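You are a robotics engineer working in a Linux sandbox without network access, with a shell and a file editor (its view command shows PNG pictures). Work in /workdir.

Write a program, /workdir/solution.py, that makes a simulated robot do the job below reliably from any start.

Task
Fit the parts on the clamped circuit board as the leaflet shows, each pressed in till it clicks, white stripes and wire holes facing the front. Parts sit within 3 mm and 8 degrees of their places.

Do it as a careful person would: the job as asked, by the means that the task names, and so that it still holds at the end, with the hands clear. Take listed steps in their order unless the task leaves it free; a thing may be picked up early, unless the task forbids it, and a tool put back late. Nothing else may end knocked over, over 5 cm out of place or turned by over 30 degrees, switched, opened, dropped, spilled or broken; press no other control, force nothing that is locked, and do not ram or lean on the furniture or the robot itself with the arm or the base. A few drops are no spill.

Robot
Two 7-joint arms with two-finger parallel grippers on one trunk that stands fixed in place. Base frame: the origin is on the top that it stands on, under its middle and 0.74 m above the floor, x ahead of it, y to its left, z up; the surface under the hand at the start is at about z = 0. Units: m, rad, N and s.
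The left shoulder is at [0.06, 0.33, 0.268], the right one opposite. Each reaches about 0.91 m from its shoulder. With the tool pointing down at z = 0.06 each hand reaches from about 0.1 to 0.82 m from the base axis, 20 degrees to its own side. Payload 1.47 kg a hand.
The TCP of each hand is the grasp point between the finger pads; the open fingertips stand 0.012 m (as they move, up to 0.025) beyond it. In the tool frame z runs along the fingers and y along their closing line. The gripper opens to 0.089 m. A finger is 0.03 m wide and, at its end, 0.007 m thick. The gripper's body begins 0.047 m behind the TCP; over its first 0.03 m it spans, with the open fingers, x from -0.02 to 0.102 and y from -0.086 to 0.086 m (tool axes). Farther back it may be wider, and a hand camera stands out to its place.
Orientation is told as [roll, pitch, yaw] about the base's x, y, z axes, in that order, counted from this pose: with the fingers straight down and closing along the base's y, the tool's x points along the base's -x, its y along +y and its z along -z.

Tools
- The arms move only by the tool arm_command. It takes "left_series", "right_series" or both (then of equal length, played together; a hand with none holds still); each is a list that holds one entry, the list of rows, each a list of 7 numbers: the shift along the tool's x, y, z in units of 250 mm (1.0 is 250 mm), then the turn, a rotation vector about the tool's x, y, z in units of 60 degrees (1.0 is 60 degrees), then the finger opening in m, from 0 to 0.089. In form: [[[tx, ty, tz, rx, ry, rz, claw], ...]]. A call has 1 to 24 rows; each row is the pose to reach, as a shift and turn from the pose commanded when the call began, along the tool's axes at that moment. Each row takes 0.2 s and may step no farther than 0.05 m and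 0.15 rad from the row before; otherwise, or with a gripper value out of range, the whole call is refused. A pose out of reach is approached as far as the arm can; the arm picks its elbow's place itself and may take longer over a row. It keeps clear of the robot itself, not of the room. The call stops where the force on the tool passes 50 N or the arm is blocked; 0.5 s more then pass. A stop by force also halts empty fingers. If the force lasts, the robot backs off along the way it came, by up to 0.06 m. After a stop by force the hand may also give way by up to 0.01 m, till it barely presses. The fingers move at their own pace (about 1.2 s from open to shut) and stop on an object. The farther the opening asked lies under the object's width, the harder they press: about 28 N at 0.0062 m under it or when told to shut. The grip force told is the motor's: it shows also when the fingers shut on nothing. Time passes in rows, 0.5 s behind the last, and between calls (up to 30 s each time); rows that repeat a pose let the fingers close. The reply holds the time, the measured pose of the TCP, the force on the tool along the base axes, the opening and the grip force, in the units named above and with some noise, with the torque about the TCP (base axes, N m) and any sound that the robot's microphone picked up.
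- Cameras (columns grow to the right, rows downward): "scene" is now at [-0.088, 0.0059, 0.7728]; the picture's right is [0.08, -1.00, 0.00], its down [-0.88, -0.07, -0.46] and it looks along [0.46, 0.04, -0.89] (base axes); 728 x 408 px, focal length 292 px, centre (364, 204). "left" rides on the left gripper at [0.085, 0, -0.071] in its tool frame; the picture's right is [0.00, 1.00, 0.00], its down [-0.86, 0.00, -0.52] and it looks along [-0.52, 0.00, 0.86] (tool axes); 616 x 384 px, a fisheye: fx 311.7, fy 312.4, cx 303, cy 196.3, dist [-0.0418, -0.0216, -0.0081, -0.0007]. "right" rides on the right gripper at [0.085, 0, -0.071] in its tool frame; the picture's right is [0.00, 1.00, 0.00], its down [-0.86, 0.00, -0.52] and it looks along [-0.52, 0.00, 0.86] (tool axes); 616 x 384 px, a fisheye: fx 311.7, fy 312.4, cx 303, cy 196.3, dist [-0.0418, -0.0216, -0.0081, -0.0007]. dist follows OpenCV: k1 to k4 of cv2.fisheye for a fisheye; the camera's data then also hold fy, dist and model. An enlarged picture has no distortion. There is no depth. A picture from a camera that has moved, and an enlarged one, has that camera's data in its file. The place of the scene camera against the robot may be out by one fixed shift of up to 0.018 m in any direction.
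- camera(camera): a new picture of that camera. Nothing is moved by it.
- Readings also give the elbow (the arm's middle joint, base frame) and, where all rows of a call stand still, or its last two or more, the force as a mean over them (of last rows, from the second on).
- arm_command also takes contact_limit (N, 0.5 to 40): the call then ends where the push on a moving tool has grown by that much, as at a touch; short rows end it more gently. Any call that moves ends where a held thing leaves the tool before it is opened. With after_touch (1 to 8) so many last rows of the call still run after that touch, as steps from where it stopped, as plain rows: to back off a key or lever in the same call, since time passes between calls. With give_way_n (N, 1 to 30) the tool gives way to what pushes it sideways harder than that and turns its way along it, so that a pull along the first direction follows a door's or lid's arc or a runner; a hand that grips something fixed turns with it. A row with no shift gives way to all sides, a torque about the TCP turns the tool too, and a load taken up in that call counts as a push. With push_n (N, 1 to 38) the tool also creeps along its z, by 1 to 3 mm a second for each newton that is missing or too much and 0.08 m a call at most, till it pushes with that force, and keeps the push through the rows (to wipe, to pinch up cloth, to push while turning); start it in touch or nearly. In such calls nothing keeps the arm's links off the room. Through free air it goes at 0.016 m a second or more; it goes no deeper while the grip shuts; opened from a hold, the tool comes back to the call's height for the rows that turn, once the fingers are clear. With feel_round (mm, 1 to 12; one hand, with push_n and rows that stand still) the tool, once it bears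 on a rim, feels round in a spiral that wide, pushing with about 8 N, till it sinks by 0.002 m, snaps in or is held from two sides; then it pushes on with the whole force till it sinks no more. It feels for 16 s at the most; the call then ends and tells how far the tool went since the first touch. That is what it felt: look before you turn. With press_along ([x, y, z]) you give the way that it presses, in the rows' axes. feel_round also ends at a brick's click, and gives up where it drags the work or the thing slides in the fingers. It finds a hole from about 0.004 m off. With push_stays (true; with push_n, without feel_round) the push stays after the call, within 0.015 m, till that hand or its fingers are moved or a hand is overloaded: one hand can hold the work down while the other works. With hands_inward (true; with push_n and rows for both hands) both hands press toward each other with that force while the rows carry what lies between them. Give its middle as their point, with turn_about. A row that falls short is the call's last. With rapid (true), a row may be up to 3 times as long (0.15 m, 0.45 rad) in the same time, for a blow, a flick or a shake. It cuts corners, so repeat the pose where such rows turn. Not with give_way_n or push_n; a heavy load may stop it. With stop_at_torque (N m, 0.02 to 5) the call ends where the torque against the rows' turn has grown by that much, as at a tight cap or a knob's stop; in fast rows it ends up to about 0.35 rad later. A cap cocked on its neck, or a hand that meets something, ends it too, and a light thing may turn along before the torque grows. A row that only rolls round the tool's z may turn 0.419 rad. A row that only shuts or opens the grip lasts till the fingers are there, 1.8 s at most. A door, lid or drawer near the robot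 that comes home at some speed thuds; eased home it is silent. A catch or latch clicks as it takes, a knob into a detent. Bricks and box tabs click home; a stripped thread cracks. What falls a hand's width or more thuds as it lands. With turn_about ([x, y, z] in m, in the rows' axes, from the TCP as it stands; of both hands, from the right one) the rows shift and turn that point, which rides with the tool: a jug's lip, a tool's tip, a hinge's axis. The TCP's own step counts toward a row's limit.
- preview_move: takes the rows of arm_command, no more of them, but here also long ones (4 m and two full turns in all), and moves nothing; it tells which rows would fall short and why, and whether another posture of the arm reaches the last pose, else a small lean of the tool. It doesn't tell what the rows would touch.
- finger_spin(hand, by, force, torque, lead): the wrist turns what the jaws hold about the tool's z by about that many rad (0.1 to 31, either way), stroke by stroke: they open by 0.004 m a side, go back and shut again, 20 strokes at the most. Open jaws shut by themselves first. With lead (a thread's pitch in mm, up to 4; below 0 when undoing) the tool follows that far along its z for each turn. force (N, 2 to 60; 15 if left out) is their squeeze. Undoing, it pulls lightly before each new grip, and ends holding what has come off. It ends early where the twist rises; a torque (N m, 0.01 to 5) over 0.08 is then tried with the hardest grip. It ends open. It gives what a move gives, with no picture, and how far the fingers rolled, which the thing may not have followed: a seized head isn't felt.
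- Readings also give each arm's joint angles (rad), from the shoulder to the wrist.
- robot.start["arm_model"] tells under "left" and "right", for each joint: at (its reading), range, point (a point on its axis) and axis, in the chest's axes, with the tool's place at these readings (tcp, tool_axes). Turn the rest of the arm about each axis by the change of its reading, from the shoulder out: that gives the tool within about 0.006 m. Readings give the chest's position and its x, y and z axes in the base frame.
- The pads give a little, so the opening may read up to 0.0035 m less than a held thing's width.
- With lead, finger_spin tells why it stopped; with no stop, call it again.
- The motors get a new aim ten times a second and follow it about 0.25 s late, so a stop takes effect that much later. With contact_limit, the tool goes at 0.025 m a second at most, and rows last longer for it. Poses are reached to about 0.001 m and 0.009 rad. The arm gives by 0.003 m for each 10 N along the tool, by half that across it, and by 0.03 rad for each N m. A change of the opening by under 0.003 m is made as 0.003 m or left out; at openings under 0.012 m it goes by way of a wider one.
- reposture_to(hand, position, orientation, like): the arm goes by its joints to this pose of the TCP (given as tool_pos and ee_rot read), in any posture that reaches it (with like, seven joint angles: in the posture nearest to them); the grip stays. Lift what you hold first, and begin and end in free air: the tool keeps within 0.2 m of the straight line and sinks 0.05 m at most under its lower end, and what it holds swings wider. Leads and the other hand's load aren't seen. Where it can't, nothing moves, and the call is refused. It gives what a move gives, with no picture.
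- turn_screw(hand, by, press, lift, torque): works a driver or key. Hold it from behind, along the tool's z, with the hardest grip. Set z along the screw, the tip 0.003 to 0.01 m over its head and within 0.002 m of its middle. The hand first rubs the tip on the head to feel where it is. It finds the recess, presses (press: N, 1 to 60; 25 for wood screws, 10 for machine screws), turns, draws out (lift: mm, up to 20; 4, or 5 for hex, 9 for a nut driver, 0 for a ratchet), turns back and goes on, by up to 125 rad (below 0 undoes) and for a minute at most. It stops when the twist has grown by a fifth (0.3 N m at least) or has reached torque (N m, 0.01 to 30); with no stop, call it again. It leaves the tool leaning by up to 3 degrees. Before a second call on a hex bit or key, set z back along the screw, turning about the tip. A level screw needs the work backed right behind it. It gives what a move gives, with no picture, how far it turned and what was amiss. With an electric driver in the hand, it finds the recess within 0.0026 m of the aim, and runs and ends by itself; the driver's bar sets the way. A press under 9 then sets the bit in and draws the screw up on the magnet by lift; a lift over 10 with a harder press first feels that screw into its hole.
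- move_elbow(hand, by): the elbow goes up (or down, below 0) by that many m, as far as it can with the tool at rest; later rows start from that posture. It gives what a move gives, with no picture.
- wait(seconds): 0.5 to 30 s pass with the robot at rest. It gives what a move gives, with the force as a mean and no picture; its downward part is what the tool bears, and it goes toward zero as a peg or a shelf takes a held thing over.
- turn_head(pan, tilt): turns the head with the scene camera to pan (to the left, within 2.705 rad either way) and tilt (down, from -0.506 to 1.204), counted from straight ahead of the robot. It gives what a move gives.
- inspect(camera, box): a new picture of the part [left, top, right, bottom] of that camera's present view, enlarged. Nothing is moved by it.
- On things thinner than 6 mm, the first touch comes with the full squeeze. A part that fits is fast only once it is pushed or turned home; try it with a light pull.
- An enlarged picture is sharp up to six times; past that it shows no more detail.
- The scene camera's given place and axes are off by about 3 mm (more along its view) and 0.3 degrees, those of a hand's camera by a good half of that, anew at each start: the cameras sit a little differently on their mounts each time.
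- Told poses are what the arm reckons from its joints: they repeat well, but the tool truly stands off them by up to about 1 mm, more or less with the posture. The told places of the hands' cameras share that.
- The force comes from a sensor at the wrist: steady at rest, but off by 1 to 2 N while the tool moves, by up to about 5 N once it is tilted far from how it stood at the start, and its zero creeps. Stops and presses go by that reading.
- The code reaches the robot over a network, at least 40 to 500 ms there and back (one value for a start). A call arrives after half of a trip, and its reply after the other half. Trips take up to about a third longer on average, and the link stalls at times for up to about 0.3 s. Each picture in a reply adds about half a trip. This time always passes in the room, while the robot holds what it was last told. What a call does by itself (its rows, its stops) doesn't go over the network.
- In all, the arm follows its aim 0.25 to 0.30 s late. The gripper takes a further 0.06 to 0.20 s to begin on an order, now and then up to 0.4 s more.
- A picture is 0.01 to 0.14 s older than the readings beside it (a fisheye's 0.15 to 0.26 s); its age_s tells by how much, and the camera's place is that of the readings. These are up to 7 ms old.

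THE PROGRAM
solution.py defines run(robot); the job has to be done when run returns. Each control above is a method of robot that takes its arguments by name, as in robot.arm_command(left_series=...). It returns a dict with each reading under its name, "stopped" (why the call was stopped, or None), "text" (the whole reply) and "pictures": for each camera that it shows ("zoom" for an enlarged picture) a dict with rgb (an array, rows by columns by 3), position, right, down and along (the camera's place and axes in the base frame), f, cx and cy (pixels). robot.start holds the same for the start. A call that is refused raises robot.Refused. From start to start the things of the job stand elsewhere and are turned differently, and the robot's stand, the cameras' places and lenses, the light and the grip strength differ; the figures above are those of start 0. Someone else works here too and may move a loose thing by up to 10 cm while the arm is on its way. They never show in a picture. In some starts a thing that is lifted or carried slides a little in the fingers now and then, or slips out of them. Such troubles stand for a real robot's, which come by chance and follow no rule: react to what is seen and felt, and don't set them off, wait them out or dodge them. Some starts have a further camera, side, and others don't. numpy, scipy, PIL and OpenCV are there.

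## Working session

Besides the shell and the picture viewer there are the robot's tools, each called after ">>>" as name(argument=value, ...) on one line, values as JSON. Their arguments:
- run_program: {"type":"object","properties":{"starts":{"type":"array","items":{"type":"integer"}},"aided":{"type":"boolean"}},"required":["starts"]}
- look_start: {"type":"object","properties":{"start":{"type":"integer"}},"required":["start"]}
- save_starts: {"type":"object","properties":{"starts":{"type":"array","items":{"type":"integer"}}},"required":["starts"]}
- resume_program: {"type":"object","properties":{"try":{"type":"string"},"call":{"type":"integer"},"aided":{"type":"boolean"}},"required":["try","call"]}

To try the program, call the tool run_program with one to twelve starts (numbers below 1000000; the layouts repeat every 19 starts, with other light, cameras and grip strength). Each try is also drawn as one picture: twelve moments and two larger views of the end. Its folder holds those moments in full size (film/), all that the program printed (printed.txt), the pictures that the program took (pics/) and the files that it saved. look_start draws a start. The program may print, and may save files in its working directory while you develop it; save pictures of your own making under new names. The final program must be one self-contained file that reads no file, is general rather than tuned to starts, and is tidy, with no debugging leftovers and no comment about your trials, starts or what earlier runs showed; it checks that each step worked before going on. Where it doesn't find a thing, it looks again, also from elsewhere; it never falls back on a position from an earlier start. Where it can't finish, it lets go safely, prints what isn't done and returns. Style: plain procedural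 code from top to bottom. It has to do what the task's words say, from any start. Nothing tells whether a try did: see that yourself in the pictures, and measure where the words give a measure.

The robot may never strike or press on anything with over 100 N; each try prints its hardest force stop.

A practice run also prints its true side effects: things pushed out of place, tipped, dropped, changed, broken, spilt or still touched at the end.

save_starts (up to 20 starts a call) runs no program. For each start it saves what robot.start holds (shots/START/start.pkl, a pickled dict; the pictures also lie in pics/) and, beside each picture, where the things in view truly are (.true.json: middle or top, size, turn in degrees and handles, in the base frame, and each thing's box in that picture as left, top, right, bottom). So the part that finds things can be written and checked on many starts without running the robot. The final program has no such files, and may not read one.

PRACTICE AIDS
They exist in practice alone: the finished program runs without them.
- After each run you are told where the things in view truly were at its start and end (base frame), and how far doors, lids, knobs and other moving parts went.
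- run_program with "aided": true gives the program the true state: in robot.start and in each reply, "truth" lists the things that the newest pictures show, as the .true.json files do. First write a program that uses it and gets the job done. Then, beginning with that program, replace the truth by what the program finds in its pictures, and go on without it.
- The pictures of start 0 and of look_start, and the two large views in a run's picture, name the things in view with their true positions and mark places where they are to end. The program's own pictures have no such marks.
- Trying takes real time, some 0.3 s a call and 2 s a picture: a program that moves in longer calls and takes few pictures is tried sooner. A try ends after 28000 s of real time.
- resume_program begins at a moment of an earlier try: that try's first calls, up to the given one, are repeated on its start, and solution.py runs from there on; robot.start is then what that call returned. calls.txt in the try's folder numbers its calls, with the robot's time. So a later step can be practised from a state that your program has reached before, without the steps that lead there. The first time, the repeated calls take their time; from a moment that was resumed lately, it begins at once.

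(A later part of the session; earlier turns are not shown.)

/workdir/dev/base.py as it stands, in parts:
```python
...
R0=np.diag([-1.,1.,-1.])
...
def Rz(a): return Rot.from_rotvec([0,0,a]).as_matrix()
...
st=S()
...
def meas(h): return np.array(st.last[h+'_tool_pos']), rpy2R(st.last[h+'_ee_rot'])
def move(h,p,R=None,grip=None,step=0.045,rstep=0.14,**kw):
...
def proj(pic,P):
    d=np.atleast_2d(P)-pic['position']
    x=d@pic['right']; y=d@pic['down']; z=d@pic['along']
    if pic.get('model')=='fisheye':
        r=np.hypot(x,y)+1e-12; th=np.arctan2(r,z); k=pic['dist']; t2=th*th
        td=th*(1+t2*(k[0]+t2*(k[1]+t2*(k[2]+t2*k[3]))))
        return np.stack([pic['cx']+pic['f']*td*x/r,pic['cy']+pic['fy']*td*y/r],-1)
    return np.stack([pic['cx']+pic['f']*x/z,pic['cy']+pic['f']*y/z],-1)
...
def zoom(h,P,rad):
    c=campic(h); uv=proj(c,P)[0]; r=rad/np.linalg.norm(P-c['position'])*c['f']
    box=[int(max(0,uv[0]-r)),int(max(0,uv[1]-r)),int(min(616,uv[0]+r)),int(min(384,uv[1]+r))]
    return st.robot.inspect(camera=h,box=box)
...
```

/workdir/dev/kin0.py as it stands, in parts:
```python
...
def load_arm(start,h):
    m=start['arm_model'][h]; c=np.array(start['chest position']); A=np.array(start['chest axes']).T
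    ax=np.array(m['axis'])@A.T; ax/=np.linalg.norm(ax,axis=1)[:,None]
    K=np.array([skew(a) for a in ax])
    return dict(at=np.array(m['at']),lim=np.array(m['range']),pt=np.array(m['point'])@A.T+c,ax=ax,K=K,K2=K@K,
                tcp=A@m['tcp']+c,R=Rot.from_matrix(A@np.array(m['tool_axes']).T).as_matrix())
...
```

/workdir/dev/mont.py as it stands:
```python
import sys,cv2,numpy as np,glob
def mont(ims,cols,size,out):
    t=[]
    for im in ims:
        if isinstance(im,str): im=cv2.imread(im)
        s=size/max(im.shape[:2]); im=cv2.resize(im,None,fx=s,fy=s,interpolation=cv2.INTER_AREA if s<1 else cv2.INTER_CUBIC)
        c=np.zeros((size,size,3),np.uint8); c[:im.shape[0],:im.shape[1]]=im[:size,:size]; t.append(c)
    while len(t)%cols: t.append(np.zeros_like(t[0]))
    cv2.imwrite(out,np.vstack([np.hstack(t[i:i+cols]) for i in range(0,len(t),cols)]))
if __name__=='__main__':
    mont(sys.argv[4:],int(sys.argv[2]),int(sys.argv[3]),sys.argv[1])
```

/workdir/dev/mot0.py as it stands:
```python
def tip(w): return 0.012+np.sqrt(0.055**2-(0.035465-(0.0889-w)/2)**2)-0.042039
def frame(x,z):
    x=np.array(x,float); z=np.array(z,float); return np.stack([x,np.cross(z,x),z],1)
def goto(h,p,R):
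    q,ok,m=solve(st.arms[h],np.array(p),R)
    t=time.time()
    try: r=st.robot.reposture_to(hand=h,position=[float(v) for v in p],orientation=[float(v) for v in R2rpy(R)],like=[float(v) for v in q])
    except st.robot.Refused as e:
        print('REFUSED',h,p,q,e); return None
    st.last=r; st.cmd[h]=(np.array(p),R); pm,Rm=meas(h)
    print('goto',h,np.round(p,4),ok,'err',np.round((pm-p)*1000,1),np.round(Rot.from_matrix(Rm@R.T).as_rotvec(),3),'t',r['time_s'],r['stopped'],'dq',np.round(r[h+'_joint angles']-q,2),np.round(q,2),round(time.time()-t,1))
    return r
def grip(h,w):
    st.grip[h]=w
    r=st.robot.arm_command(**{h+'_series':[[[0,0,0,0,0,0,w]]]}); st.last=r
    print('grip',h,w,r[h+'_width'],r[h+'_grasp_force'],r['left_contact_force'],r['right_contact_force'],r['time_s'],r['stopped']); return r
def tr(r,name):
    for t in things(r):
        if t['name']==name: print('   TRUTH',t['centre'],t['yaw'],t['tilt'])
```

>>> run_program(starts=[0], aided=true)

```text
start 0: the program ran to its end; ended at 44 s after 35 calls; force stops 0; side effects: db mains is still touched; picture: runs/006_start0/film.png
truly, at the start (base frame, m): mains terminal middle [0.511, 0.345, 0.007], turned -59.0 degrees; film capacitor middle [0.534, -0.359, 0.006], turned -132.0 degrees; ring choke middle [0.269, 0.161, 0.009], turned -43.0 degrees; dimming module middle [0.147, -0.123, 0.008], turned 166.0 degrees; bulk capacitor middle [0.241, 0.293, 0.011], turned -129.0 degrees; bulk capacitor middle [0.29, 0.419, 0.011], turned 179.0 degrees; power transformer middle [0.5, -0.077, 0.017], turned -163.0 degrees; transistor cooler middle [0.433, 0.161, 0.012], turned 123.0 degrees; output capacitor middle [0.201, -0.2, 0.008], turned -145.0 degrees; output capacitor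 middle [0.25, -0.146, 0.008], turned 36.0 degrees; output terminal middle [0.498, -0.132, 0.007], turned -88.0 degrees; leaflet middle [0.656, -0.072, 0.133], turned -85.0 degrees; left kitting block middle [0.37, 0.28, 0.006], turned -90.0 degrees; right kitting block middle [0.37, -0.28, 0.006], turned -90.0 degrees
truly, at the end (base frame, m): mains terminal middle [0.198, 0.003, 0.088], turned 0.0 degrees; film capacitor middle [0.534, -0.359, 0.006], turned -132.0 degrees; ring choke middle [0.269, 0.161, 0.009], turned -43.0 degrees; dimming module middle [0.147, -0.123, 0.008], turned 166.0 degrees; bulk capacitor middle [0.241, 0.293, 0.011], turned -129.0 degrees; bulk capacitor middle [0.29, 0.419, 0.011], turned 179.0 degrees; power transformer middle [0.5, -0.077, 0.017], turned -163.0 degrees; transistor cooler middle [0.433, 0.161, 0.012], turned 123.0 degrees; output capacitor middle [0.201, -0.2, 0.008], turned -145.0 degrees; output capacitor middle [0.25, -0.146, 0.008], turned 36.0 degrees; output terminal middle [0.498, -0.132, 0.007], turned -88.0 degrees; left kitting block middle [0.37, 0.28, 0.006], turned -90.0 degrees; right kitting block middle [0.37, -0.28, 0.006], turned -90.0 degrees; leaflet middle [0.656, -0.072, 0.133], turned -85.0 degrees
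  -1.01 -0.    2.87 -0.    1.29 -1.17] 3.6
goto left [0.5226 0.352  0.0863] True err [-0.7 -0.3 -0.5] [ 0.001  0.005 -0.002] t 20.7 None dq [-0.01  0.    0.01 -0.   -0.    0.    0.  ] [-0.05  0.19  0.01  2.25 -0.    0.7   0.49] 2.1
grip left 0.036 0.0361 0.0 [0.2, 0.1, 0.0] [0.1, 0.0, -0.1] 22.7 None
move left [0.5226 0.352  0.0263] err [-0.3 -0.5 -0.1] [-0.     0.004 -0.002] t 25.9 None q [-0.056, 0.335, 0.01, 2.269, -0.007, 0.543, 0.497]
grip left 0.0 0.026 28.2 [0.1, -0.1, 0.4] [0.1, -0.1, -0.1] 27.4 None
   TRUTH [0.512, 0.345, 0.007] -59.0 90
move left [0.5226 0.352  0.1063] err [-0.8 -0.5 -0.2] [-0.     0.004 -0.003] t 28.5 None q [-0.056, 0.152, 0.009, 2.236, -0.003, 0.759, 0.494]
goto left [0.2009 0.0253 0.0918] True err [-0.7 -0.2  0.1] [-0.002 -0.003 -0.   ] t 31.5 None dq [-0.04 -0.    0.05  0.    0.01  0.01 -0.01] [ 0.74 -0.2   0.    2.87  1.48  0.82  1.23] 2.9
goto right [ 0.2232 -0.0533  0.138 ] True err [ 0.2 -0.5  0.1] [ 0.     0.004 -0.002] t 35.2 None dq [-0.03  0.    0.02 -0.    0.    0.01 -0.  ] [ 0.56 -0.39  0.    2.88  1.2   0.96  1.43] 3.0
grip right 0.036 0.0356 0.1 [-1.0, -0.4, 0.5] [0.6, -0.6, 0.0] 36.8 None
   TRUTH [0.198, 0.002, 0.088] 0.0 51
move right [ 0.2078 -0.0179  0.1061] err [-0.3 -0.3  0.3] [ 0.     0.004 -0.001] t 39.5 None q [0.628, -0.232, 0.117, 2.845, 1.447, 0.852, 1.3]
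time_s: 39.5
left_tool_pos: [0.2006, 0.0251, 0.0919]
left_ee_rot: [-0.595, -0.693, -1.164]
left_contact_force: [-0.9, -0.3, 0.5]
left_moment: [0.11, -0.11, 0.08]
left_width: 0.026
left_grasp_force: 28.0
left_joint angles: [0.7, -0.204, 0.049, 2.871, 1.489, 0.827, 1.225]
left_elbow: [0.0519, 0.333, 0.5659]
right_tool_pos: [0.2075, -0.0182, 0.1064]
right_ee_rot: [0.604, -0.689, 1.157]
right_contact_force: [0.8, -0.4, -0.1]
right_moment: [0.05, 0.09, 0.07]
right_width: 0.0356
right_grasp_force: 0.0
right_joint angles: [0.628, -0.232, 0.117, 2.845, 1.447, 0.852, 1.3]
right_elbow: [0.043, -0.3349, 0.5651]
right joints allow a turn about the tool's z of: [1.745, -4.363]
chest position: [0.0001, -0.0, 0.268]
chest axes: [[1.0, 0.0, 0.0], [0.0, 1.0, 0.0], [0.0, 0.0, 1.0]]
head pan, tilt: [0.082, 1.089]
grip right 0.0 0.026 28.1 [-0.5, -0.4, 0.0] [0.4, -0.5, 0.2] 41.2 None
grip left 0.04 0.04 0.1 [-1.2, -0.4, 0.6] [0.7, -0.5, -0.3] 42.4 None
   TRUTH [0.198, 0.003, 0.088] 0.0 51
move left [0.2101 0.0748 0.1109] err [-0.4  0.7 -0.3] [-0.003 -0.005  0.001] t 43.7 None q [0.611, -0.382, -0.096, 2.958, 1.211, 0.916, 1.321]
   TRUTH [0.198, 0.003, 0.088] 0.0 51
```

```bash
cd /workdir; R=$(ls -d runs/* | tail -1); cut -c1-260 $R/printed.txt | grep -v -E "^(left|right|chest|head)[_ ]"; F=($(ls $R/pics/*zoom.png)); python3 dev/mont.py /tmp/a.png 4 400 ${F[@]}
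```

```text
goto left [0.3  0.35 0.25] True err [ 0.3  0.3 -0.2] [ 0.    -0.002  0.   ] t 2.2 None dq [ 0.02  0.   -0.02 -0.   -0.02 -0.    0.02] [-0.08 -0.85 -0.    2.66 -0.    1.34 -1.65] 2.4
time_s: 2.2
goto right [0.3643 0.     0.1597] True err [-0.1 -0.1  0.1] [-0.003  0.002  0.001] t 3.5 None dq [-0.09  0.    0.09 -0.   -0.01  0.    0.01] [ 0.74  0.14  0.    2.05  0.18  1.14 -2.49] 1.1
goto right [0.37   0.0117 0.1788] True err [-0.3 -0.6  0.2] [ 0.    -0.    -0.003] t 6.2 None dq [-0.12 -0.    0.11  0.    0.01  0.   -0.01] [ 0.78 -0.08 -0.01  2.33  0.26  0.73 -0.98] 2.3
goto right [0.3757 0.     0.1597] True err [ 0.5  0.1 -0.1] [-0.     0.003  0.002] t 9.6 None dq [-0.27 -0.    0.27 -0.    0.03 -0.   -0.02] [ 0.87 -0.05  0.    2.36 -0.29  0.69  1.08] 1.8
goto right [ 0.37   -0.0117  0.1788] True err [0.  0.3 0.1] [ 0.002  0.002 -0.001] t 12.3 None dq [-0.08  0.    0.08 -0.   -0.01  0.    0.01] [ 0.88  0.11 -0.    2.03 -0.17  1.19  2.52] 1.5
goto right [ 0.25 -0.25  0.2 ] True err [ 0.1 -0.5  0.1] [ 0.  0. -0.] t 17.6 None dq [ 0.01  0.   -0.01 -0.   -0.01  0.    0.01] [ 0.4  -1.01 -0.    2.87 -0.    1.29 -1.17] 3.6
goto left [0.5226 0.352  0.0863] True err [-0.7 -0.3 -0.5] [ 0.001  0.005 -0.002] t 20.7 None dq [-0.01  0.    0.01 -0.   -0.    0.    0.  ] [-0.05  0.19  0.01  2.25 -0.    0.7   0.49] 2.1
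grip left 0.036 0.0361 0.0 [0.2, 0.1, 0.0] [0.1, 0.0, -0.1] 22.7 None
move left [0.5226 0.352  0.0263] err [-0.3 -0.5 -0.1] [-0.     0.004 -0.002] t 25.9 None q [-0.056, 0.335, 0.01, 2.269, -0.007, 0.543, 0.497]
grip left 0.0 0.026 28.2 [0.1, -0.1, 0.4] [0.1, -0.1, -0.1] 27.4 None
   TRUTH [0.512, 0.345, 0.007] -59.0 90
move left [0.5226 0.352  0.1063] err [-0.8 -0.5 -0.2] [-0.     0.004 -0.003] t 28.5 None q [-0.056, 0.152, 0.009, 2.236, -0.003, 0.759, 0.494]
goto left [0.2009 0.0253 0.0918] True err [-0.7 -0.2  0.1] [-0.002 -0.003 -0.   ] t 31.5 None dq [-0.04 -0.    0.05  0.    0.01  0.01 -0.01] [ 0.74 -0.2   0.    2.87  1.48  0.82  1.23] 2.9
goto right [ 0.2232 -0.0533  0.138 ] True err [ 0.2 -0.5  0.1] [ 0.     0.004 -0.002] t 35.2 None dq [-0.03  0.    0.02 -0.    0.    0.01 -0.  ] [ 0.56 -0.39  0.    2.88  1.2   0.96  1.43] 3.0
grip right 0.036 0.0356 0.1 [-1.0, -0.4, 0.5] [0.6, -0.6, 0.0] 36.8 None
   TRUTH [0.198, 0.002, 0.088] 0.0 51
move right [ 0.2078 -0.0179  0.1061] err [-0.3 -0.3  0.3] [ 0.     0.004 -0.001] t 39.5 None q [0.628, -0.232, 0.117, 2.845, 1.447, 0.852, 1.3]
time_s: 39.5
grip right 0.0 0.026 28.1 [-0.5, -0.4, 0.0] [0.4, -0.5, 0.2] 41.2 None
grip left 0.04 0.04 0.1 [-1.2, -0.4, 0.6] [0.7, -0.5, -0.3] 42.4 None
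   TRUTH [0.198, 0.003, 0.088] 0.0 51
move left [0.2101 0.0748 0.1109] err [-0.4  0.7 -0.3] [-0.003 -0.005  0.001] t 43.7 None q [0.611, -0.382, -0.096, 2.958, 1.211, 0.916, 1.321]
   TRUTH [0.198, 0.003, 0.088] 0.0 51
```

View /tmp/a.png

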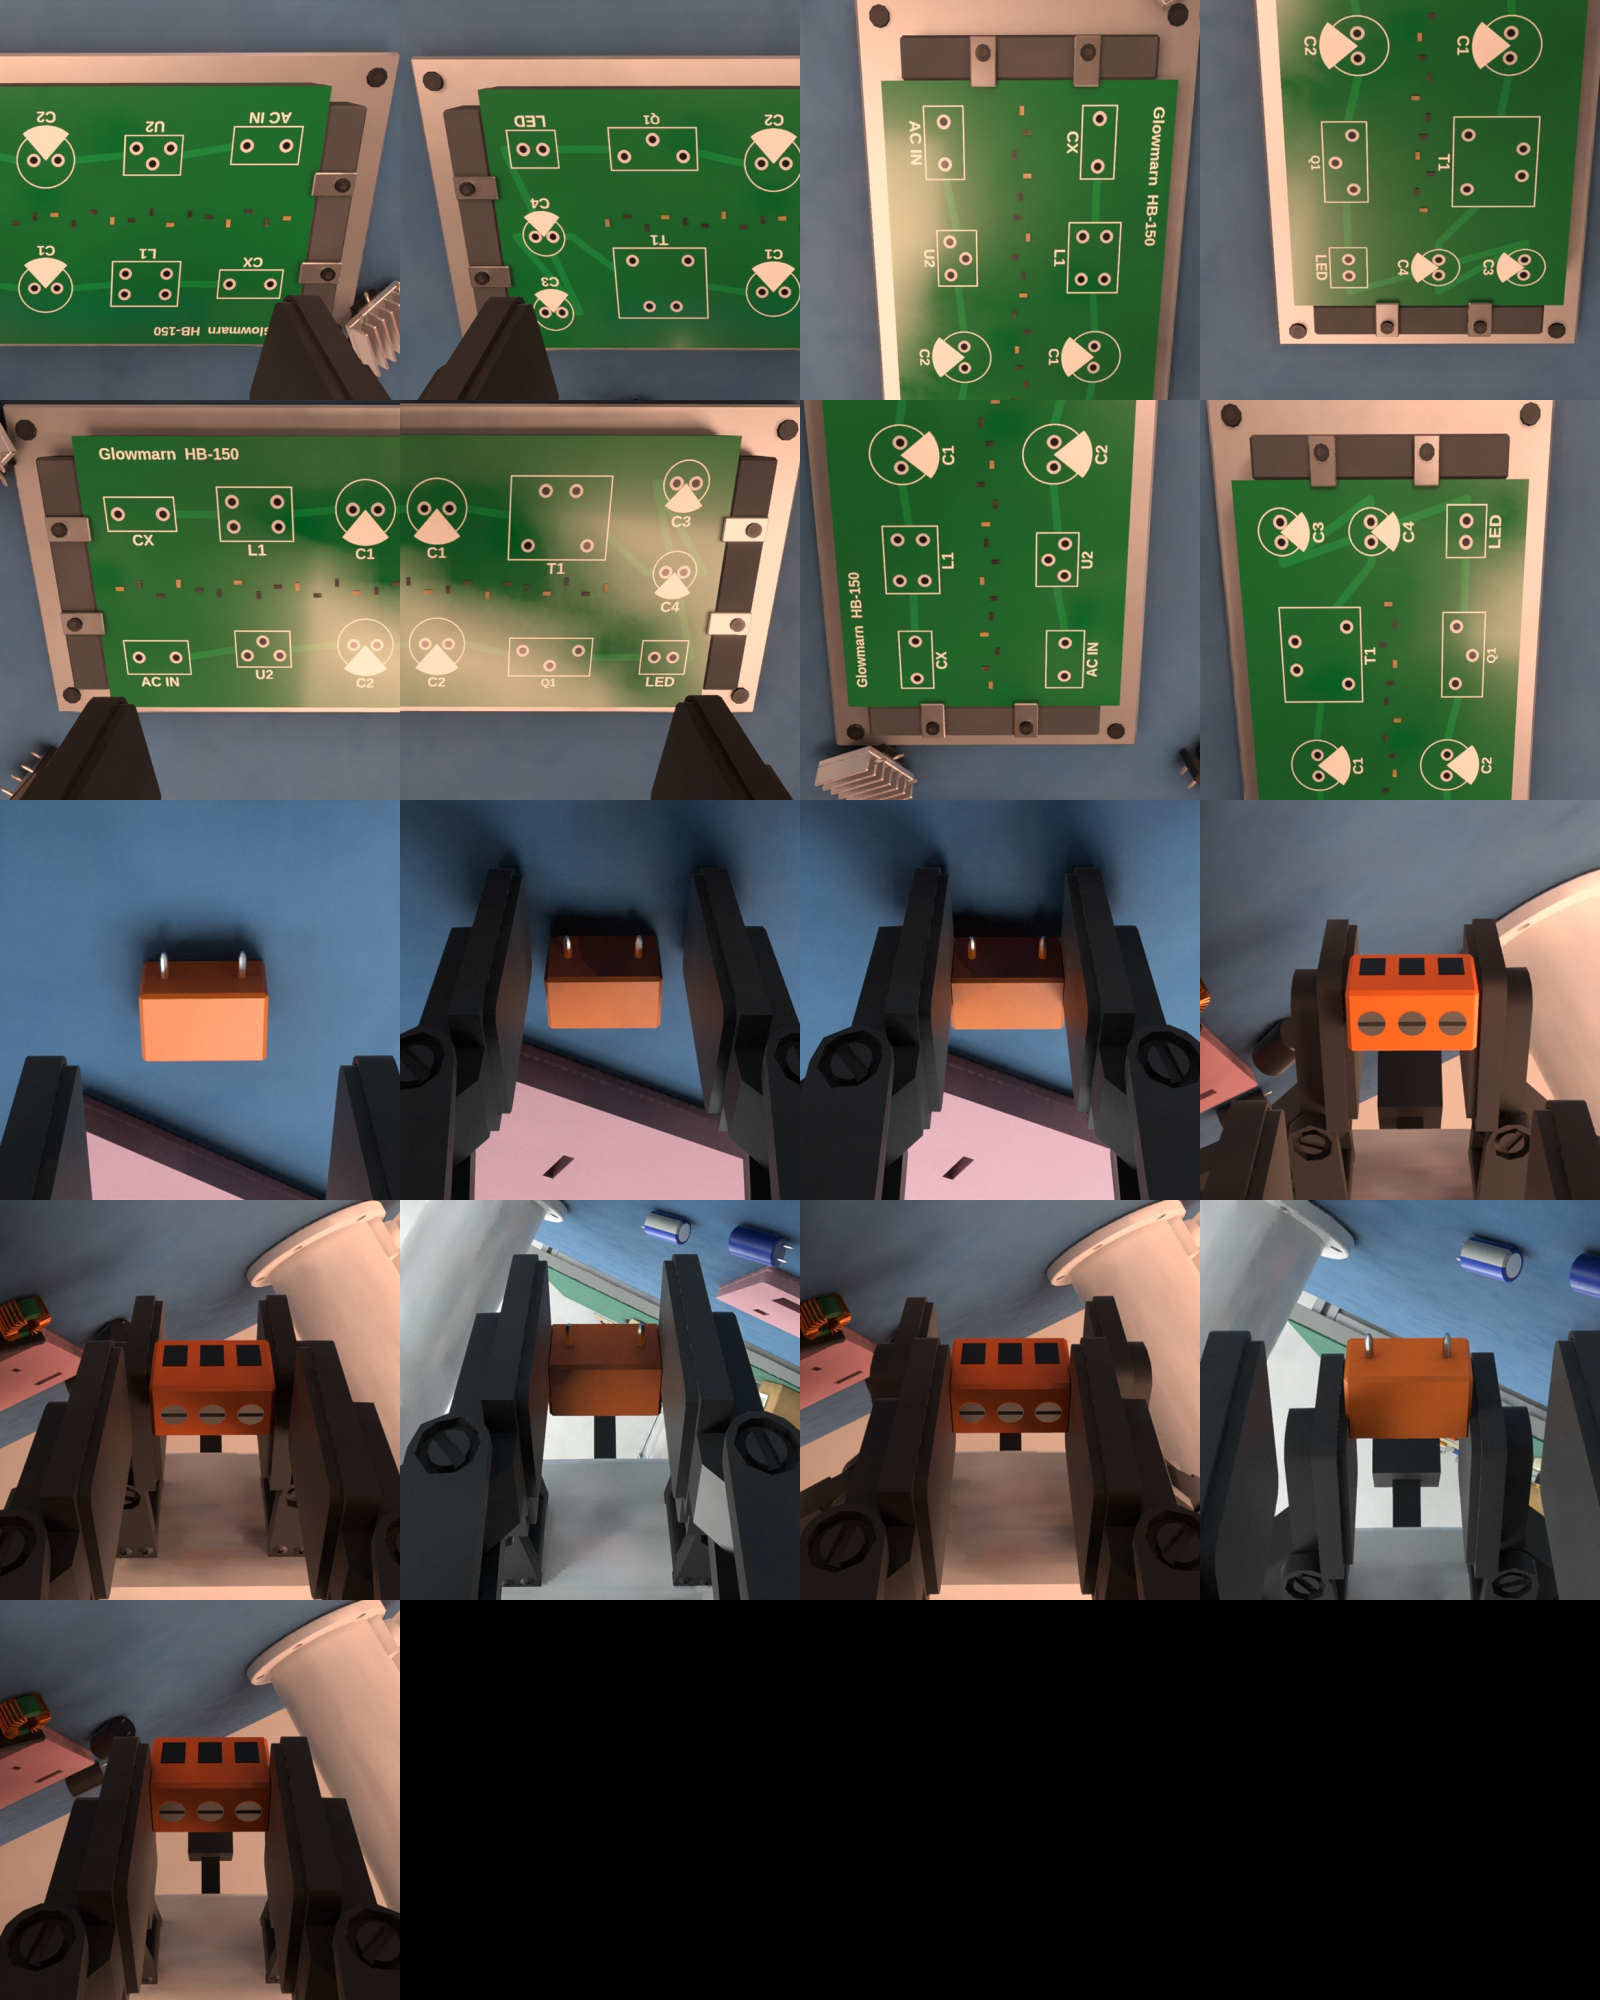

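```bash
cd /workdir; cat > dev/util.py <<'EOF'
import json,glob,os,cv2,numpy as np
def loadpic(path):
    d=json.load(open(path.replace('.png','.json')))
    for k in('position','right','down','along','dist'):
        if k in d: d[k]=np.array(d[k])
    d['rgb']=cv2.imread(path)[...,::-1].copy(); return d
def ray(pic,uv):
    uv=np.atleast_2d(uv); d=pic['along']+((uv[:,:1]-pic['cx'])*pic['right']+(uv[:,1:]-pic['cy'])*pic['down'])/pic['f']
    return d/np.linalg.norm(d,axis=1)[:,None]
def onplane(pic,uv,z):
    d=ray(pic,uv); return pic['position']+d*((z-pic['position'][2])/d[:,2])[:,None]
EOF
cat > /tmp/t.py <<'EOF'
exec(open('dev/base.py').read()); exec(open('dev/util.py').read())
from scipy.optimize import least_squares
np.set_printoptions(precision=2,suppress=True,linewidth=200)
F=sorted(glob.glob('runs/006_start0/pics/*zoom.png'))[:8]
pics=[loadpic(f) for f in F]
S=0.0002; Z=0.021
obs=[]
for i,p in enumerate(pics):
    gx,gy=np.meshgrid(np.arange(-0.14,0.14,S),np.arange(0.08,-0.08,-S))
    P=np.stack([0.37+gy,-gx,gx*0+Z],-1).reshape(-1,3); uv=proj(p,P).reshape(*gx.shape,2).astype(np.float32)
    im=cv2.remap(p['rgb'],uv[...,0],uv[...,1],cv2.INTER_LINEAR)
    if i in(4,5,0): cv2.imwrite(f'/tmp/r{i}.png',im[...,::-1])
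    yy,xx=np.mgrid[-18:19,-18:19]*S; r=np.hypot(xx,yy)
    T=np.where(r<0.0015,0,np.where(r<0.0028,1,0.1)).astype(np.float32); T=cv2.GaussianBlur(T,(0,0),1)
    c=cv2.matchTemplate(im[...,0].astype(np.float32),T,cv2.TM_CCOEFF_NORMED)
    m=(c==cv2.dilate(c,np.ones((15,15))))&(c>0.6)
    for y,x in zip(*np.nonzero(m)):
        dx=0.5*(c[y,x-1]-c[y,x+1])/(c[y,x-1]-2*c[y,x]+c[y,x+1]); dy=0.5*(c[y-1,x]-c[y+1,x])/(c[y-1,x]-2*c[y,x]+c[y+1,x])
        X=-0.14+(x+dx+18)*S; Y=0.08-(y+dy+18)*S
        obs.append((i,X,Y,*proj(p,[0.37+Y,-X,Z])[0],c[y,x]))
obs=np.array(obs); print(len(obs))
# cluster
C=[];idx=[]
for o in obs:
    d=[np.hypot(*(o[1:3]-c)) for c in C]
    if d and min(d)<0.0045: idx.append(int(np.argmin(d)))
    else: C.append(o[1:3]); idx.append(len(C)-1)
idx=np.array(idx); cnt=np.bincount(idx); keep=cnt[idx]>=3; obs=obs[keep]; idx=idx[keep]; u,idx=np.unique(idx,return_inverse=True); C=np.array(C)[u]; print(len(C))
def res(x):
    dt=x[:3]; dr=x[3:6]; z=x[6]; pk=x[7:19].reshape(4,3); H=x[19:].reshape(-1,2); out=[]
    for i,p in enumerate(pics):
        Cm=np.stack([p['right'],p['down'],p['along']],1); Cn=Cm@Rot.from_rotvec(dr).as_matrix()
        q=dict(p,position=p['position']+Cm@dt+pk[i//2],right=Cn[:,0],down=Cn[:,1],along=Cn[:,2]); s=obs[:,0]==i
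        h=H[idx[s]]; out.append((proj(q,np.c_[0.37+h[:,1],-h[:,0],h[:,0]*0+z])-obs[s,3:5]).ravel())
    return np.concatenate(out+[dt/0.002*0.2,dr/0.003*0.2,pk.ravel()/0.0004*0.2])
r=least_squares(res,np.r_[np.zeros(6),Z,np.zeros(12),C.ravel()],loss='soft_l1',f_scale=0.3,x_scale=1e-3)
x=r.x; print('rms',np.sqrt(np.mean(r.fun**2)),x[:3]*1e3,np.degrees(x[3:6]),x[6]*1e3,x[7:19]*1e3)
H=x[19:].reshape(-1,2)*1e3
print(H[np.lexsort((H[:,1],H[:,0]))])
EOF
python3 /tmp/t.py; python3 -c "
import cv2,numpy as np
a=cv2.imread('/tmp/r4.png');b=cv2.imread('/tmp/r5.png');a[:,700:]=b[:,700:];cv2.imwrite('/tmp/a.png',a)"
```

```text
139
31
rms 0.697238318517654 [-0.66  1.4  -2.09] [-0.15  0.03  0.05] 31.497676316498616 [-0.24  0.03  0.65  0.13 -0.1  -0.02 -0.07 -0.   -0.18  0.17  0.07 -0.27]
[[-101.35   37.05]
 [-100.29  -24.34]
 [ -84.41  -24.31]
 [ -83.52   37.09]
 [ -55.83   42.1 ]
 [ -55.81   32.2 ]
 [ -53.72  -23.24]
 [ -46.79  -16.76]
 [ -39.85  -23.21]
 [ -38.     42.14]
 [ -37.98   32.23]
 [  -8.42   39.26]
 [  -8.31  -18.15]
 [   1.58   39.28]
 [   1.67  -18.13]
 [  33.16   24.45]
 [  33.21  -21.1 ]
 [  39.1    46.21]
 [  45.13  -28.01]
 [  45.15   14.81]
 [  50.95   46.23]
 [  56.92   24.5 ]
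 [  56.97  -21.06]
 [  89.68  -23.98]
 [  89.74   49.33]
 [  89.79   13.69]
 [  92.07   34.41]
 [  92.15   -1.28]
 [  97.26   49.34]
 [  97.31   13.7 ]
 [  97.59  -23.96]]
```

View /tmp/a.png

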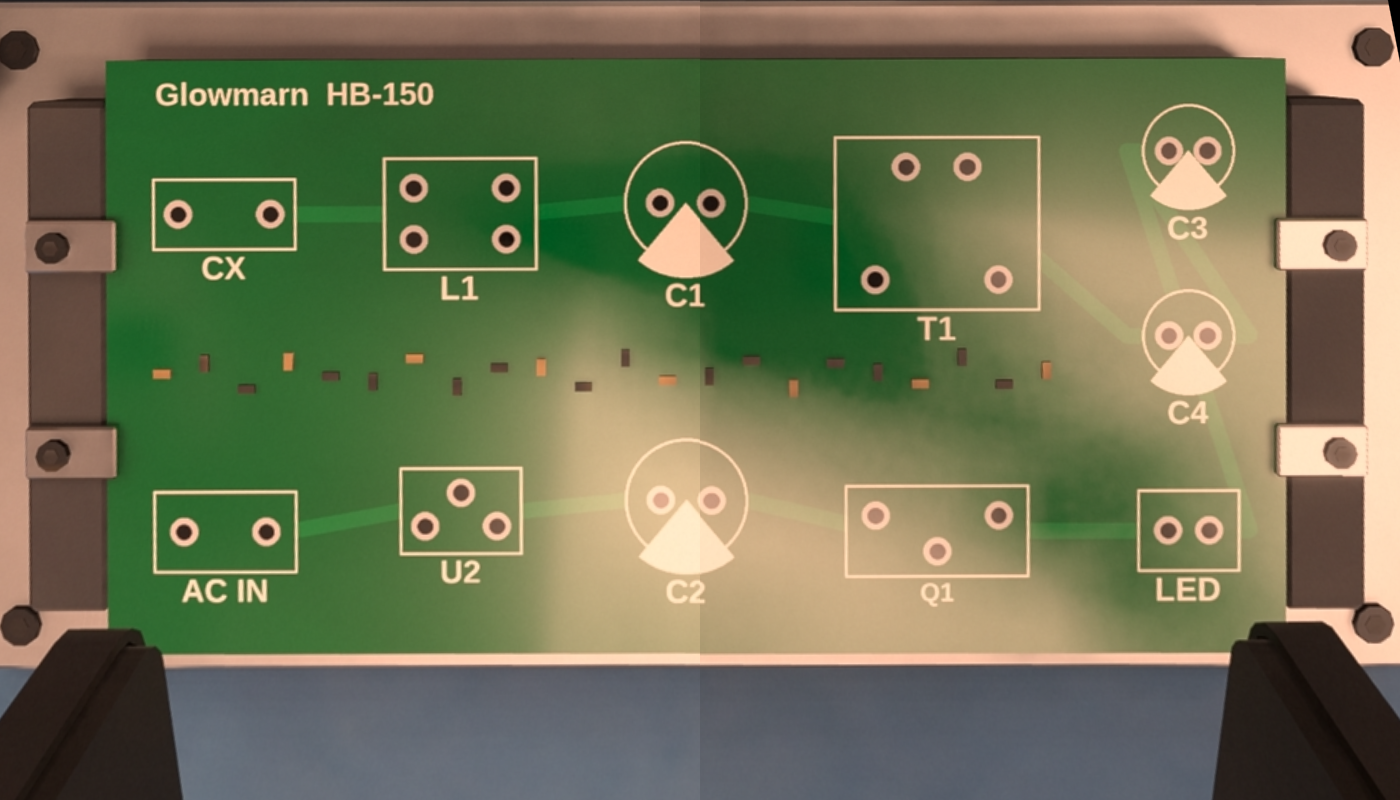

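```bash
cd /workdir; sed -i 's/Z=0.021/Z=0.030/; s/d and min(d)<0.0045/d and min(d)<0.003/' /tmp/t.py; cat >> /tmp/t.py <<'EOF'
H=H[np.lexsort((H[:,1],H[:,0]))]
a=np.arctan2(*(H[-1]-H[1])[::-1]); print('angle',np.degrees(a))
G=H@np.array([[np.cos(a),-np.sin(a)],[np.sin(a),np.cos(a)]])
for s in (1,1.004,1.008): print(((G-G[:2].mean(0))*s).round(1).tolist())
EOF
python3 /tmp/t.py; python3 -c "
import cv2,numpy as np
a=cv2.imread('/tmp/r4.png');b=cv2.imread('/tmp/r5.png');a[:,700:]=b[:,700:];cv2.imwrite('/tmp/a.png',a)"
```

```text
131
13
rms 0.7134476799095311 [-0.47  0.35 -0.69] [ 0.01 -0.02  0.01] 25.766116914641934 [-0.23 -0.06  0.01  0.12 -0.07  0.24  0.   -0.03 -0.01  0.09  0.16 -0.24]
[[ -8.63  39.81]
 [ -8.56  39.96]
 [ -8.45 -18.51]
 [ -8.41 -18.47]
 [  1.55  39.84]
 [  1.64  39.98]
 [  1.71 -18.49]
 [  1.74 -18.45]
 [ 33.68  24.85]
 [ 33.78 -21.47]
 [ 45.86  14.96]
 [ 45.89 -28.49]
 [ 57.91 -21.42]]
angle -42.726730594925876
[[0.0, -0.1], [-0.0, 0.1], [39.7, -42.8], [39.7, -42.7], [7.5, 6.8], [7.4, 7.0], [47.2, -35.9], [47.2, -35.8], [41.2, 17.6], [72.8, -16.3], [56.9, 18.6], [86.4, -13.3], [90.4, 0.1]]
[[0.0, -0.1], [-0.0, 0.1], [39.9, -43.0], [39.9, -42.9], [7.5, 6.9], [7.5, 7.0], [47.4, -36.0], [47.4, -36.0], [41.4, 17.7], [73.0, -16.4], [57.1, 18.7], [86.8, -13.3], [90.8, 0.1]]
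[[0.0, -0.1], [-0.0, 0.1], [40.0, -43.1], [40.0, -43.1], [7.5, 6.9], [7.5, 7.1], [47.6, -36.2], [47.5, -36.1], [41.6, 17.8], [73.3, -16.5], [57.4, 18.8], [87.1, -13.4], [91.2, 0.1]]
```

```bash
cd /workdir; python3 - <<'EOF'
s=open('/tmp/t.py').read()
s=s.replace('Z=0.030','Z=0.023').replace("c>0.6","c>0.7")
s=s.replace("C=[];idx=[]","""C=[np.array(c)*1.035e-3 for c in [[-101.35,37.05],[-100.29,-24.34],[-84.41,-24.31],[-83.52,37.09],[-55.83,42.1],[-55.81,32.2],[-53.72,-23.24],[-46.79,-16.76],[-39.85,-23.21],[-38.,42.14],[-37.98,32.23],[-8.42,39.26],[-8.31,-18.15],[1.58,39.28],[1.67,-18.13],[33.16,24.45],[33.21,-21.1],[39.1,46.21],[45.13,-28.01],[50.95,46.23],[56.92,24.5],[56.97,-21.06],[89.68,-23.98],[89.74,49.33],[89.79,13.69],[97.26,49.34],[97.31,13.7],[97.59,-23.96]]];idx=[]""")
s=s.replace("min(d)<0.003:","min(d)<0.004:").replace("keep=cnt[idx]>=3","keep=idx<28")
open('/tmp/t.py','w').write(s)
EOF
python3 /tmp/t.py
```

```text
124
28
rms 0.6893672583599565 [-0.69  1.32 -1.98] [-0.14  0.03  0.05] 31.092297275486807 [-0.2   0.04  0.67  0.11 -0.08 -0.02 -0.07 -0.01 -0.19  0.16  0.05 -0.26]
[[-101.46   37.08]
 [-100.4   -24.38]
 [ -84.5   -24.35]
 [ -83.61   37.12]
 [ -55.9    42.13]
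 [ -55.88   32.22]
 [ -53.78  -23.28]
 [ -46.85  -16.8 ]
 [ -39.89  -23.25]
 [ -38.04   42.17]
 [ -38.02   32.26]
 [  -8.43   39.29]
 [  -8.32  -18.19]
 [   1.58   39.31]
 [   1.67  -18.17]
 [  33.2    24.47]
 [  33.25  -21.13]
 [  39.14   46.25]
 [  45.18  -28.05]
 [  51.01   46.27]
 [  56.98   24.51]
 [  57.03  -21.09]
 [  89.78  -24.  ]
 [  89.84   49.38]
 [  89.9    13.7 ]
 [  97.34   49.46]
 [  97.42   13.75]
 [  97.7   -23.98]]
angle 0.1147893930420773
[[-0.5, 30.7], [0.5, -30.7], [16.4, -30.7], [17.4, 30.7], [45.1, 35.7], [45.1, 25.8], [47.1, -29.7], [54.0, -23.3], [61.0, -29.7], [63.0, 35.7], [63.0, 25.8], [92.6, 32.8], [92.6, -24.7], [102.6, 32.8], [102.6, -24.7], [134.2, 17.8], [134.1, -27.8], [140.2, 39.6], [146.0, -34.7], [152.0, 39.6], [157.9, 17.8], [157.9, -27.8], [190.7, -30.7], [190.9, 42.6], [190.8, 7.0], [198.4, 42.7], [198.4, 7.0], [198.6, -30.7]]
[[-0.5, 30.9], [0.5, -30.9], [16.4, -30.9], [17.5, 30.9], [45.3, 35.8], [45.3, 25.9], [47.3, -29.8], [54.3, -23.3], [61.2, -29.8], [63.2, 35.8], [63.2, 25.9], [92.9, 32.9], [92.9, -24.8], [103.0, 32.9], [103.0, -24.8], [134.7, 17.9], [134.7, -27.9], [140.7, 39.8], [146.6, -34.8], [152.6, 39.8], [158.6, 17.9], [158.5, -27.9], [191.4, -30.9], [191.6, 42.8], [191.6, 7.0], [199.1, 42.9], [199.2, 7.0], [199.4, -30.9]]
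[[-0.5, 31.0], [0.5, -31.0], [16.5, -31.0], [17.5, 31.0], [45.5, 36.0], [45.5, 26.0], [47.5, -30.0], [54.5, -23.4], [61.5, -30.0], [63.5, 36.0], [63.5, 26.0], [93.3, 33.0], [93.3, -24.9], [103.4, 33.0], [103.4, -24.9], [135.2, 18.0], [135.2, -28.0], [141.3, 39.9], [147.2, -35.0], [153.2, 39.9], [159.2, 18.0], [159.2, -28.0], [192.2, -31.0], [192.4, 43.0], [192.4, 7.0], [199.9, 43.1], [200.0, 7.1], [200.2, -31.0]]
```

```bash
cd /workdir; cat dev/base.py dev/kin0.py dev/mot0.py > solution.py; python3 - >> solution.py <<'EOF'
import pickle
s=pickle.load(open('shots/0/start.pkl','rb'))
print('S0=',{k:s[k] for k in('arm_model','chest position','chest axes')})
EOF
cat >> solution.py <<'EOF'
def run(robot):
    print(robot.start.keys(), robot.start['pictures'].keys())
    st.robot=robot; st.last=robot.wait(seconds=0.5); st.cmd={h:meas(h) for h in('left','right')}; st.grip={'left':0.04,'right':0}
    st.arms={h:load_arm(S0,h) for h in('left','right')}
    goto('left',[0.3,0.35,0.25],Rz(np.pi/2)@R0)
    T=np.array([0.3454,0.0933,0.0])
    goto('right',T+[0,0,0.1],R0)
    move('right',T+[0,0,0.071])
    robot.inspect(camera='right',box=[203,140,403,340])
    for dx,dy in [(5,0),(3,0),(2,0),(1.5,0),(1,0),(-3,0),(-2,0),(-1.5,0),(-1,0),(0,3),(0,2),(0,1.5),(0,1),(0,-3),(0,-2),(0,-1.5),(0,-1),(0,0)]:
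        P=T+[dx/1e3,dy/1e3,0]
        move('right',P+[0,0,0.070],R0)
        r=move('right',P+[0,0,0.056],R0,step=0.0008,contact_limit=2.5)
        print('   ==',dx,dy,(np.array(r['right_tool_pos'])-T)*1e3,r['right_contact_force'],r['right_moment'],r['stopped'],[l for l in r['text'].split('\n') if 'sound' in l or 'click' in l])
        if (dx,dy) in((5,0),(0,0)): robot.inspect(camera='right',box=[203,140,403,340])
        if (dx,dy)!=(0,0): move('right',P+[0,0,0.070],R0)
    for f in (4,6,8,10,13,16,20,25,30):
        r=robot.arm_command(right_series=[[[0,0,0,0,0,0,0]]*5],push_n=f); st.last=r
        print('PUSH',f,r['right_tool_pos'],r['right_contact_force'],r['stopped'],r['text'].split('head pan')[1],[k for k in r if 'left' not in k and 'right' not in k])
    r=robot.inspect(camera='right',box=[203,140,403,340]); tr(r,'mains terminal')
    print(r['truth'])
EOF
```

```text
(no output)
```

>>> resume_program(try="runs/006_start0", call=35, aided=true)

```text
start 0: the program ran to its end; ended at 147 s after 70 calls; force stops 0; side effects: db mains is still touched; picture: runs/007_start0/film.png
truly, at the start (base frame, m): mains terminal middle [0.511, 0.345, 0.007], turned -59.0 degrees; film capacitor middle [0.534, -0.359, 0.006], turned -132.0 degrees; ring choke middle [0.269, 0.161, 0.009], turned -43.0 degrees; dimming module middle [0.147, -0.123, 0.008], turned 166.0 degrees; bulk capacitor middle [0.241, 0.293, 0.011], turned -129.0 degrees; bulk capacitor middle [0.29, 0.419, 0.011], turned 179.0 degrees; power transformer middle [0.5, -0.077, 0.017], turned -163.0 degrees; transistor cooler middle [0.433, 0.161, 0.012], turned 123.0 degrees; output capacitor middle [0.201, -0.2, 0.008], turned -145.0 degrees; output capacitor middle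 [0.25, -0.146, 0.008], turned 36.0 degrees; output terminal middle [0.498, -0.132, 0.007], turned -88.0 degrees; leaflet middle [0.656, -0.072, 0.133], turned -85.0 degrees; left kitting block middle [0.37, 0.28, 0.006], turned -90.0 degrees; right kitting block middle [0.37, -0.28, 0.006], turned -90.0 degrees
truly, at the end (base frame, m): mains terminal middle [0.346, 0.092, 0.03], turned -90.0 degrees; film capacitor middle [0.534, -0.359, 0.006], turned -132.0 degrees; ring choke middle [0.269, 0.161, 0.009], turned -43.0 degrees; dimming module middle [0.147, -0.123, 0.008], turned 166.0 degrees; bulk capacitor middle [0.241, 0.293, 0.011], turned -129.0 degrees; bulk capacitor middle [0.29, 0.419, 0.011], turned 179.0 degrees; power transformer middle [0.5, -0.077, 0.017], turned -163.0 degrees; transistor cooler middle [0.433, 0.161, 0.012], turned 123.0 degrees; output capacitor middle [0.201, -0.2, 0.008], turned -145.0 degrees; output capacitor middle [0.25, -0.146, 0.008], turned 36.0 degrees; output terminal middle [0.498, -0.132, 0.007], turned -88.0 degrees; left kitting block middle [0.37, 0.28, 0.006], turned -90.0 degrees; leaflet middle [0.656, -0.072, 0.133], turned -85.0 degrees; right kitting block middle [0.37, -0.28, 0.006], turned -90.0 degrees
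st axes', 'head pan, tilt', 'truth', 'pictures']
PUSH 25 [0.346, 0.0922, 0.0579] [-6.1, -12.2, 24.5] None , tilt: [0.082, 1.089] ['stopped', 'text', 'time_s', 'chest position', 'chest axes', 'head pan, tilt', 'truth', 'pictures']
PUSH 30 [0.3463, 0.0924, 0.0566] [-6.4, -14.7, 29.7] None , tilt: [0.082, 1.089] ['stopped', 'text', 'time_s', 'chest position', 'chest axes', 'head pan, tilt', 'truth', 'pictures']
   TRUTH [0.346, 0.092, 0.03] -90.0 0
[{'name': 'mains terminal', 'centre': [0.346, 0.092, 0.03], 'size': [0.026, 0.014, 0.023], 'yaw': -90.0, 'tilt': 0, 'foot_top_z': [0.018, 0.041]}, {'name': 'film capacitor', 'centre': [0.534, -0.359, 0.006], 'size': [0.026, 0.012, 0.026], 'yaw': -132.0, 'tilt': 90, 'foot_top_z': [0.0, 0.012]}, {'name': 'ring choke', 'centre': [0.269, 0.161, 0.009], 'size': [0.028, 0.02, 0.034], 'yaw': -43.0, 'tilt': 98, 'foot_top_z': [-0.003, 0.021]}, {'name': 'dimming module', 'centre': [0.147, -0.123, 0.008], 'size': [0.022, 0.015, 0.024], 'yaw': 166.0, 'tilt': 90, 'foot_top_z': [0.0, 0.015]}, {'name': 'bulk capacitor', 'centre': [0.241, 0.293, 0.011], 'size': [0.022, 0.022, 0.041], 'yaw': -129.0, 'tilt': 90, 'foot_top_z': [0.0, 0.022]}, {'name': 'bulk capacitor', 'centre': [0.29, 0.419, 0.011], 'size': [0.022, 0.022, 0.041], 'yaw': 179.0, 'tilt': 90, 'foot_top_z': [0.0, 0.022]}, {'name': 'power transformer', 'centre': [0.5, -0.077, 0.017], 'size': [0.038, 0.032, 0.035], 'yaw': -163.0, 'tilt': 0, 'foot_top_z': [0.0, 0.035]}, {'name': 'transistor cooler', 'centre': [0.433, 0.161, 0.012], 'size': [0.034, 0.016, 0.036], 'yaw': 123.0, 'tilt': 102, 'foot_top_z': [-0.005, 0.029]}, {'name': 'output capacitor', 'centre': [0.201, -0.2, 0.008], 'size': [0.016, 0.016, 0.031], 'yaw': -145.0, 'tilt': 90, 'foot_top_z': [0.0, 0.016]}, {'name': 'output capacitor',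 'centre': [0.25, -0.146, 0.008], 'size': [0.016, 0.016, 0.031], 'yaw': 36.0, 'tilt': 90, 'foot_top_z': [0.0, 0.016]}, {'name': 'output terminal', 'centre': [0.498, -0.132, 0.007], 'size': [0.018, 0.014, 0.023], 'yaw': -88.0, 'tilt': 90, 'foot_top_z': [0.0, 0.014]}, {'name': 'left kitting block', 'centre': [0.37, 0.28, 0.006], 'size': [0.15, 0.2, 0.012], 'yaw': -90.0, 'tilt': 0, 'foot_top_z': [0.0, 0.012]}, {'name': 'leaflet', 'centre': [0.656, -0.072, 0.133], 'size': [0.42, 0.193, 0.265], 'yaw': -85.0, 'tilt': 0, 'foot_top_z': [0.0, 0.265]}, {'name': 'right kitting block', 'centre': [0.37, -0.28, 0.006], 'size': [0.15, 0.2, 0.012], 'yaw': -90.0, 'tilt': 0, 'foot_top_z': [0.0, 0.012]}]
```

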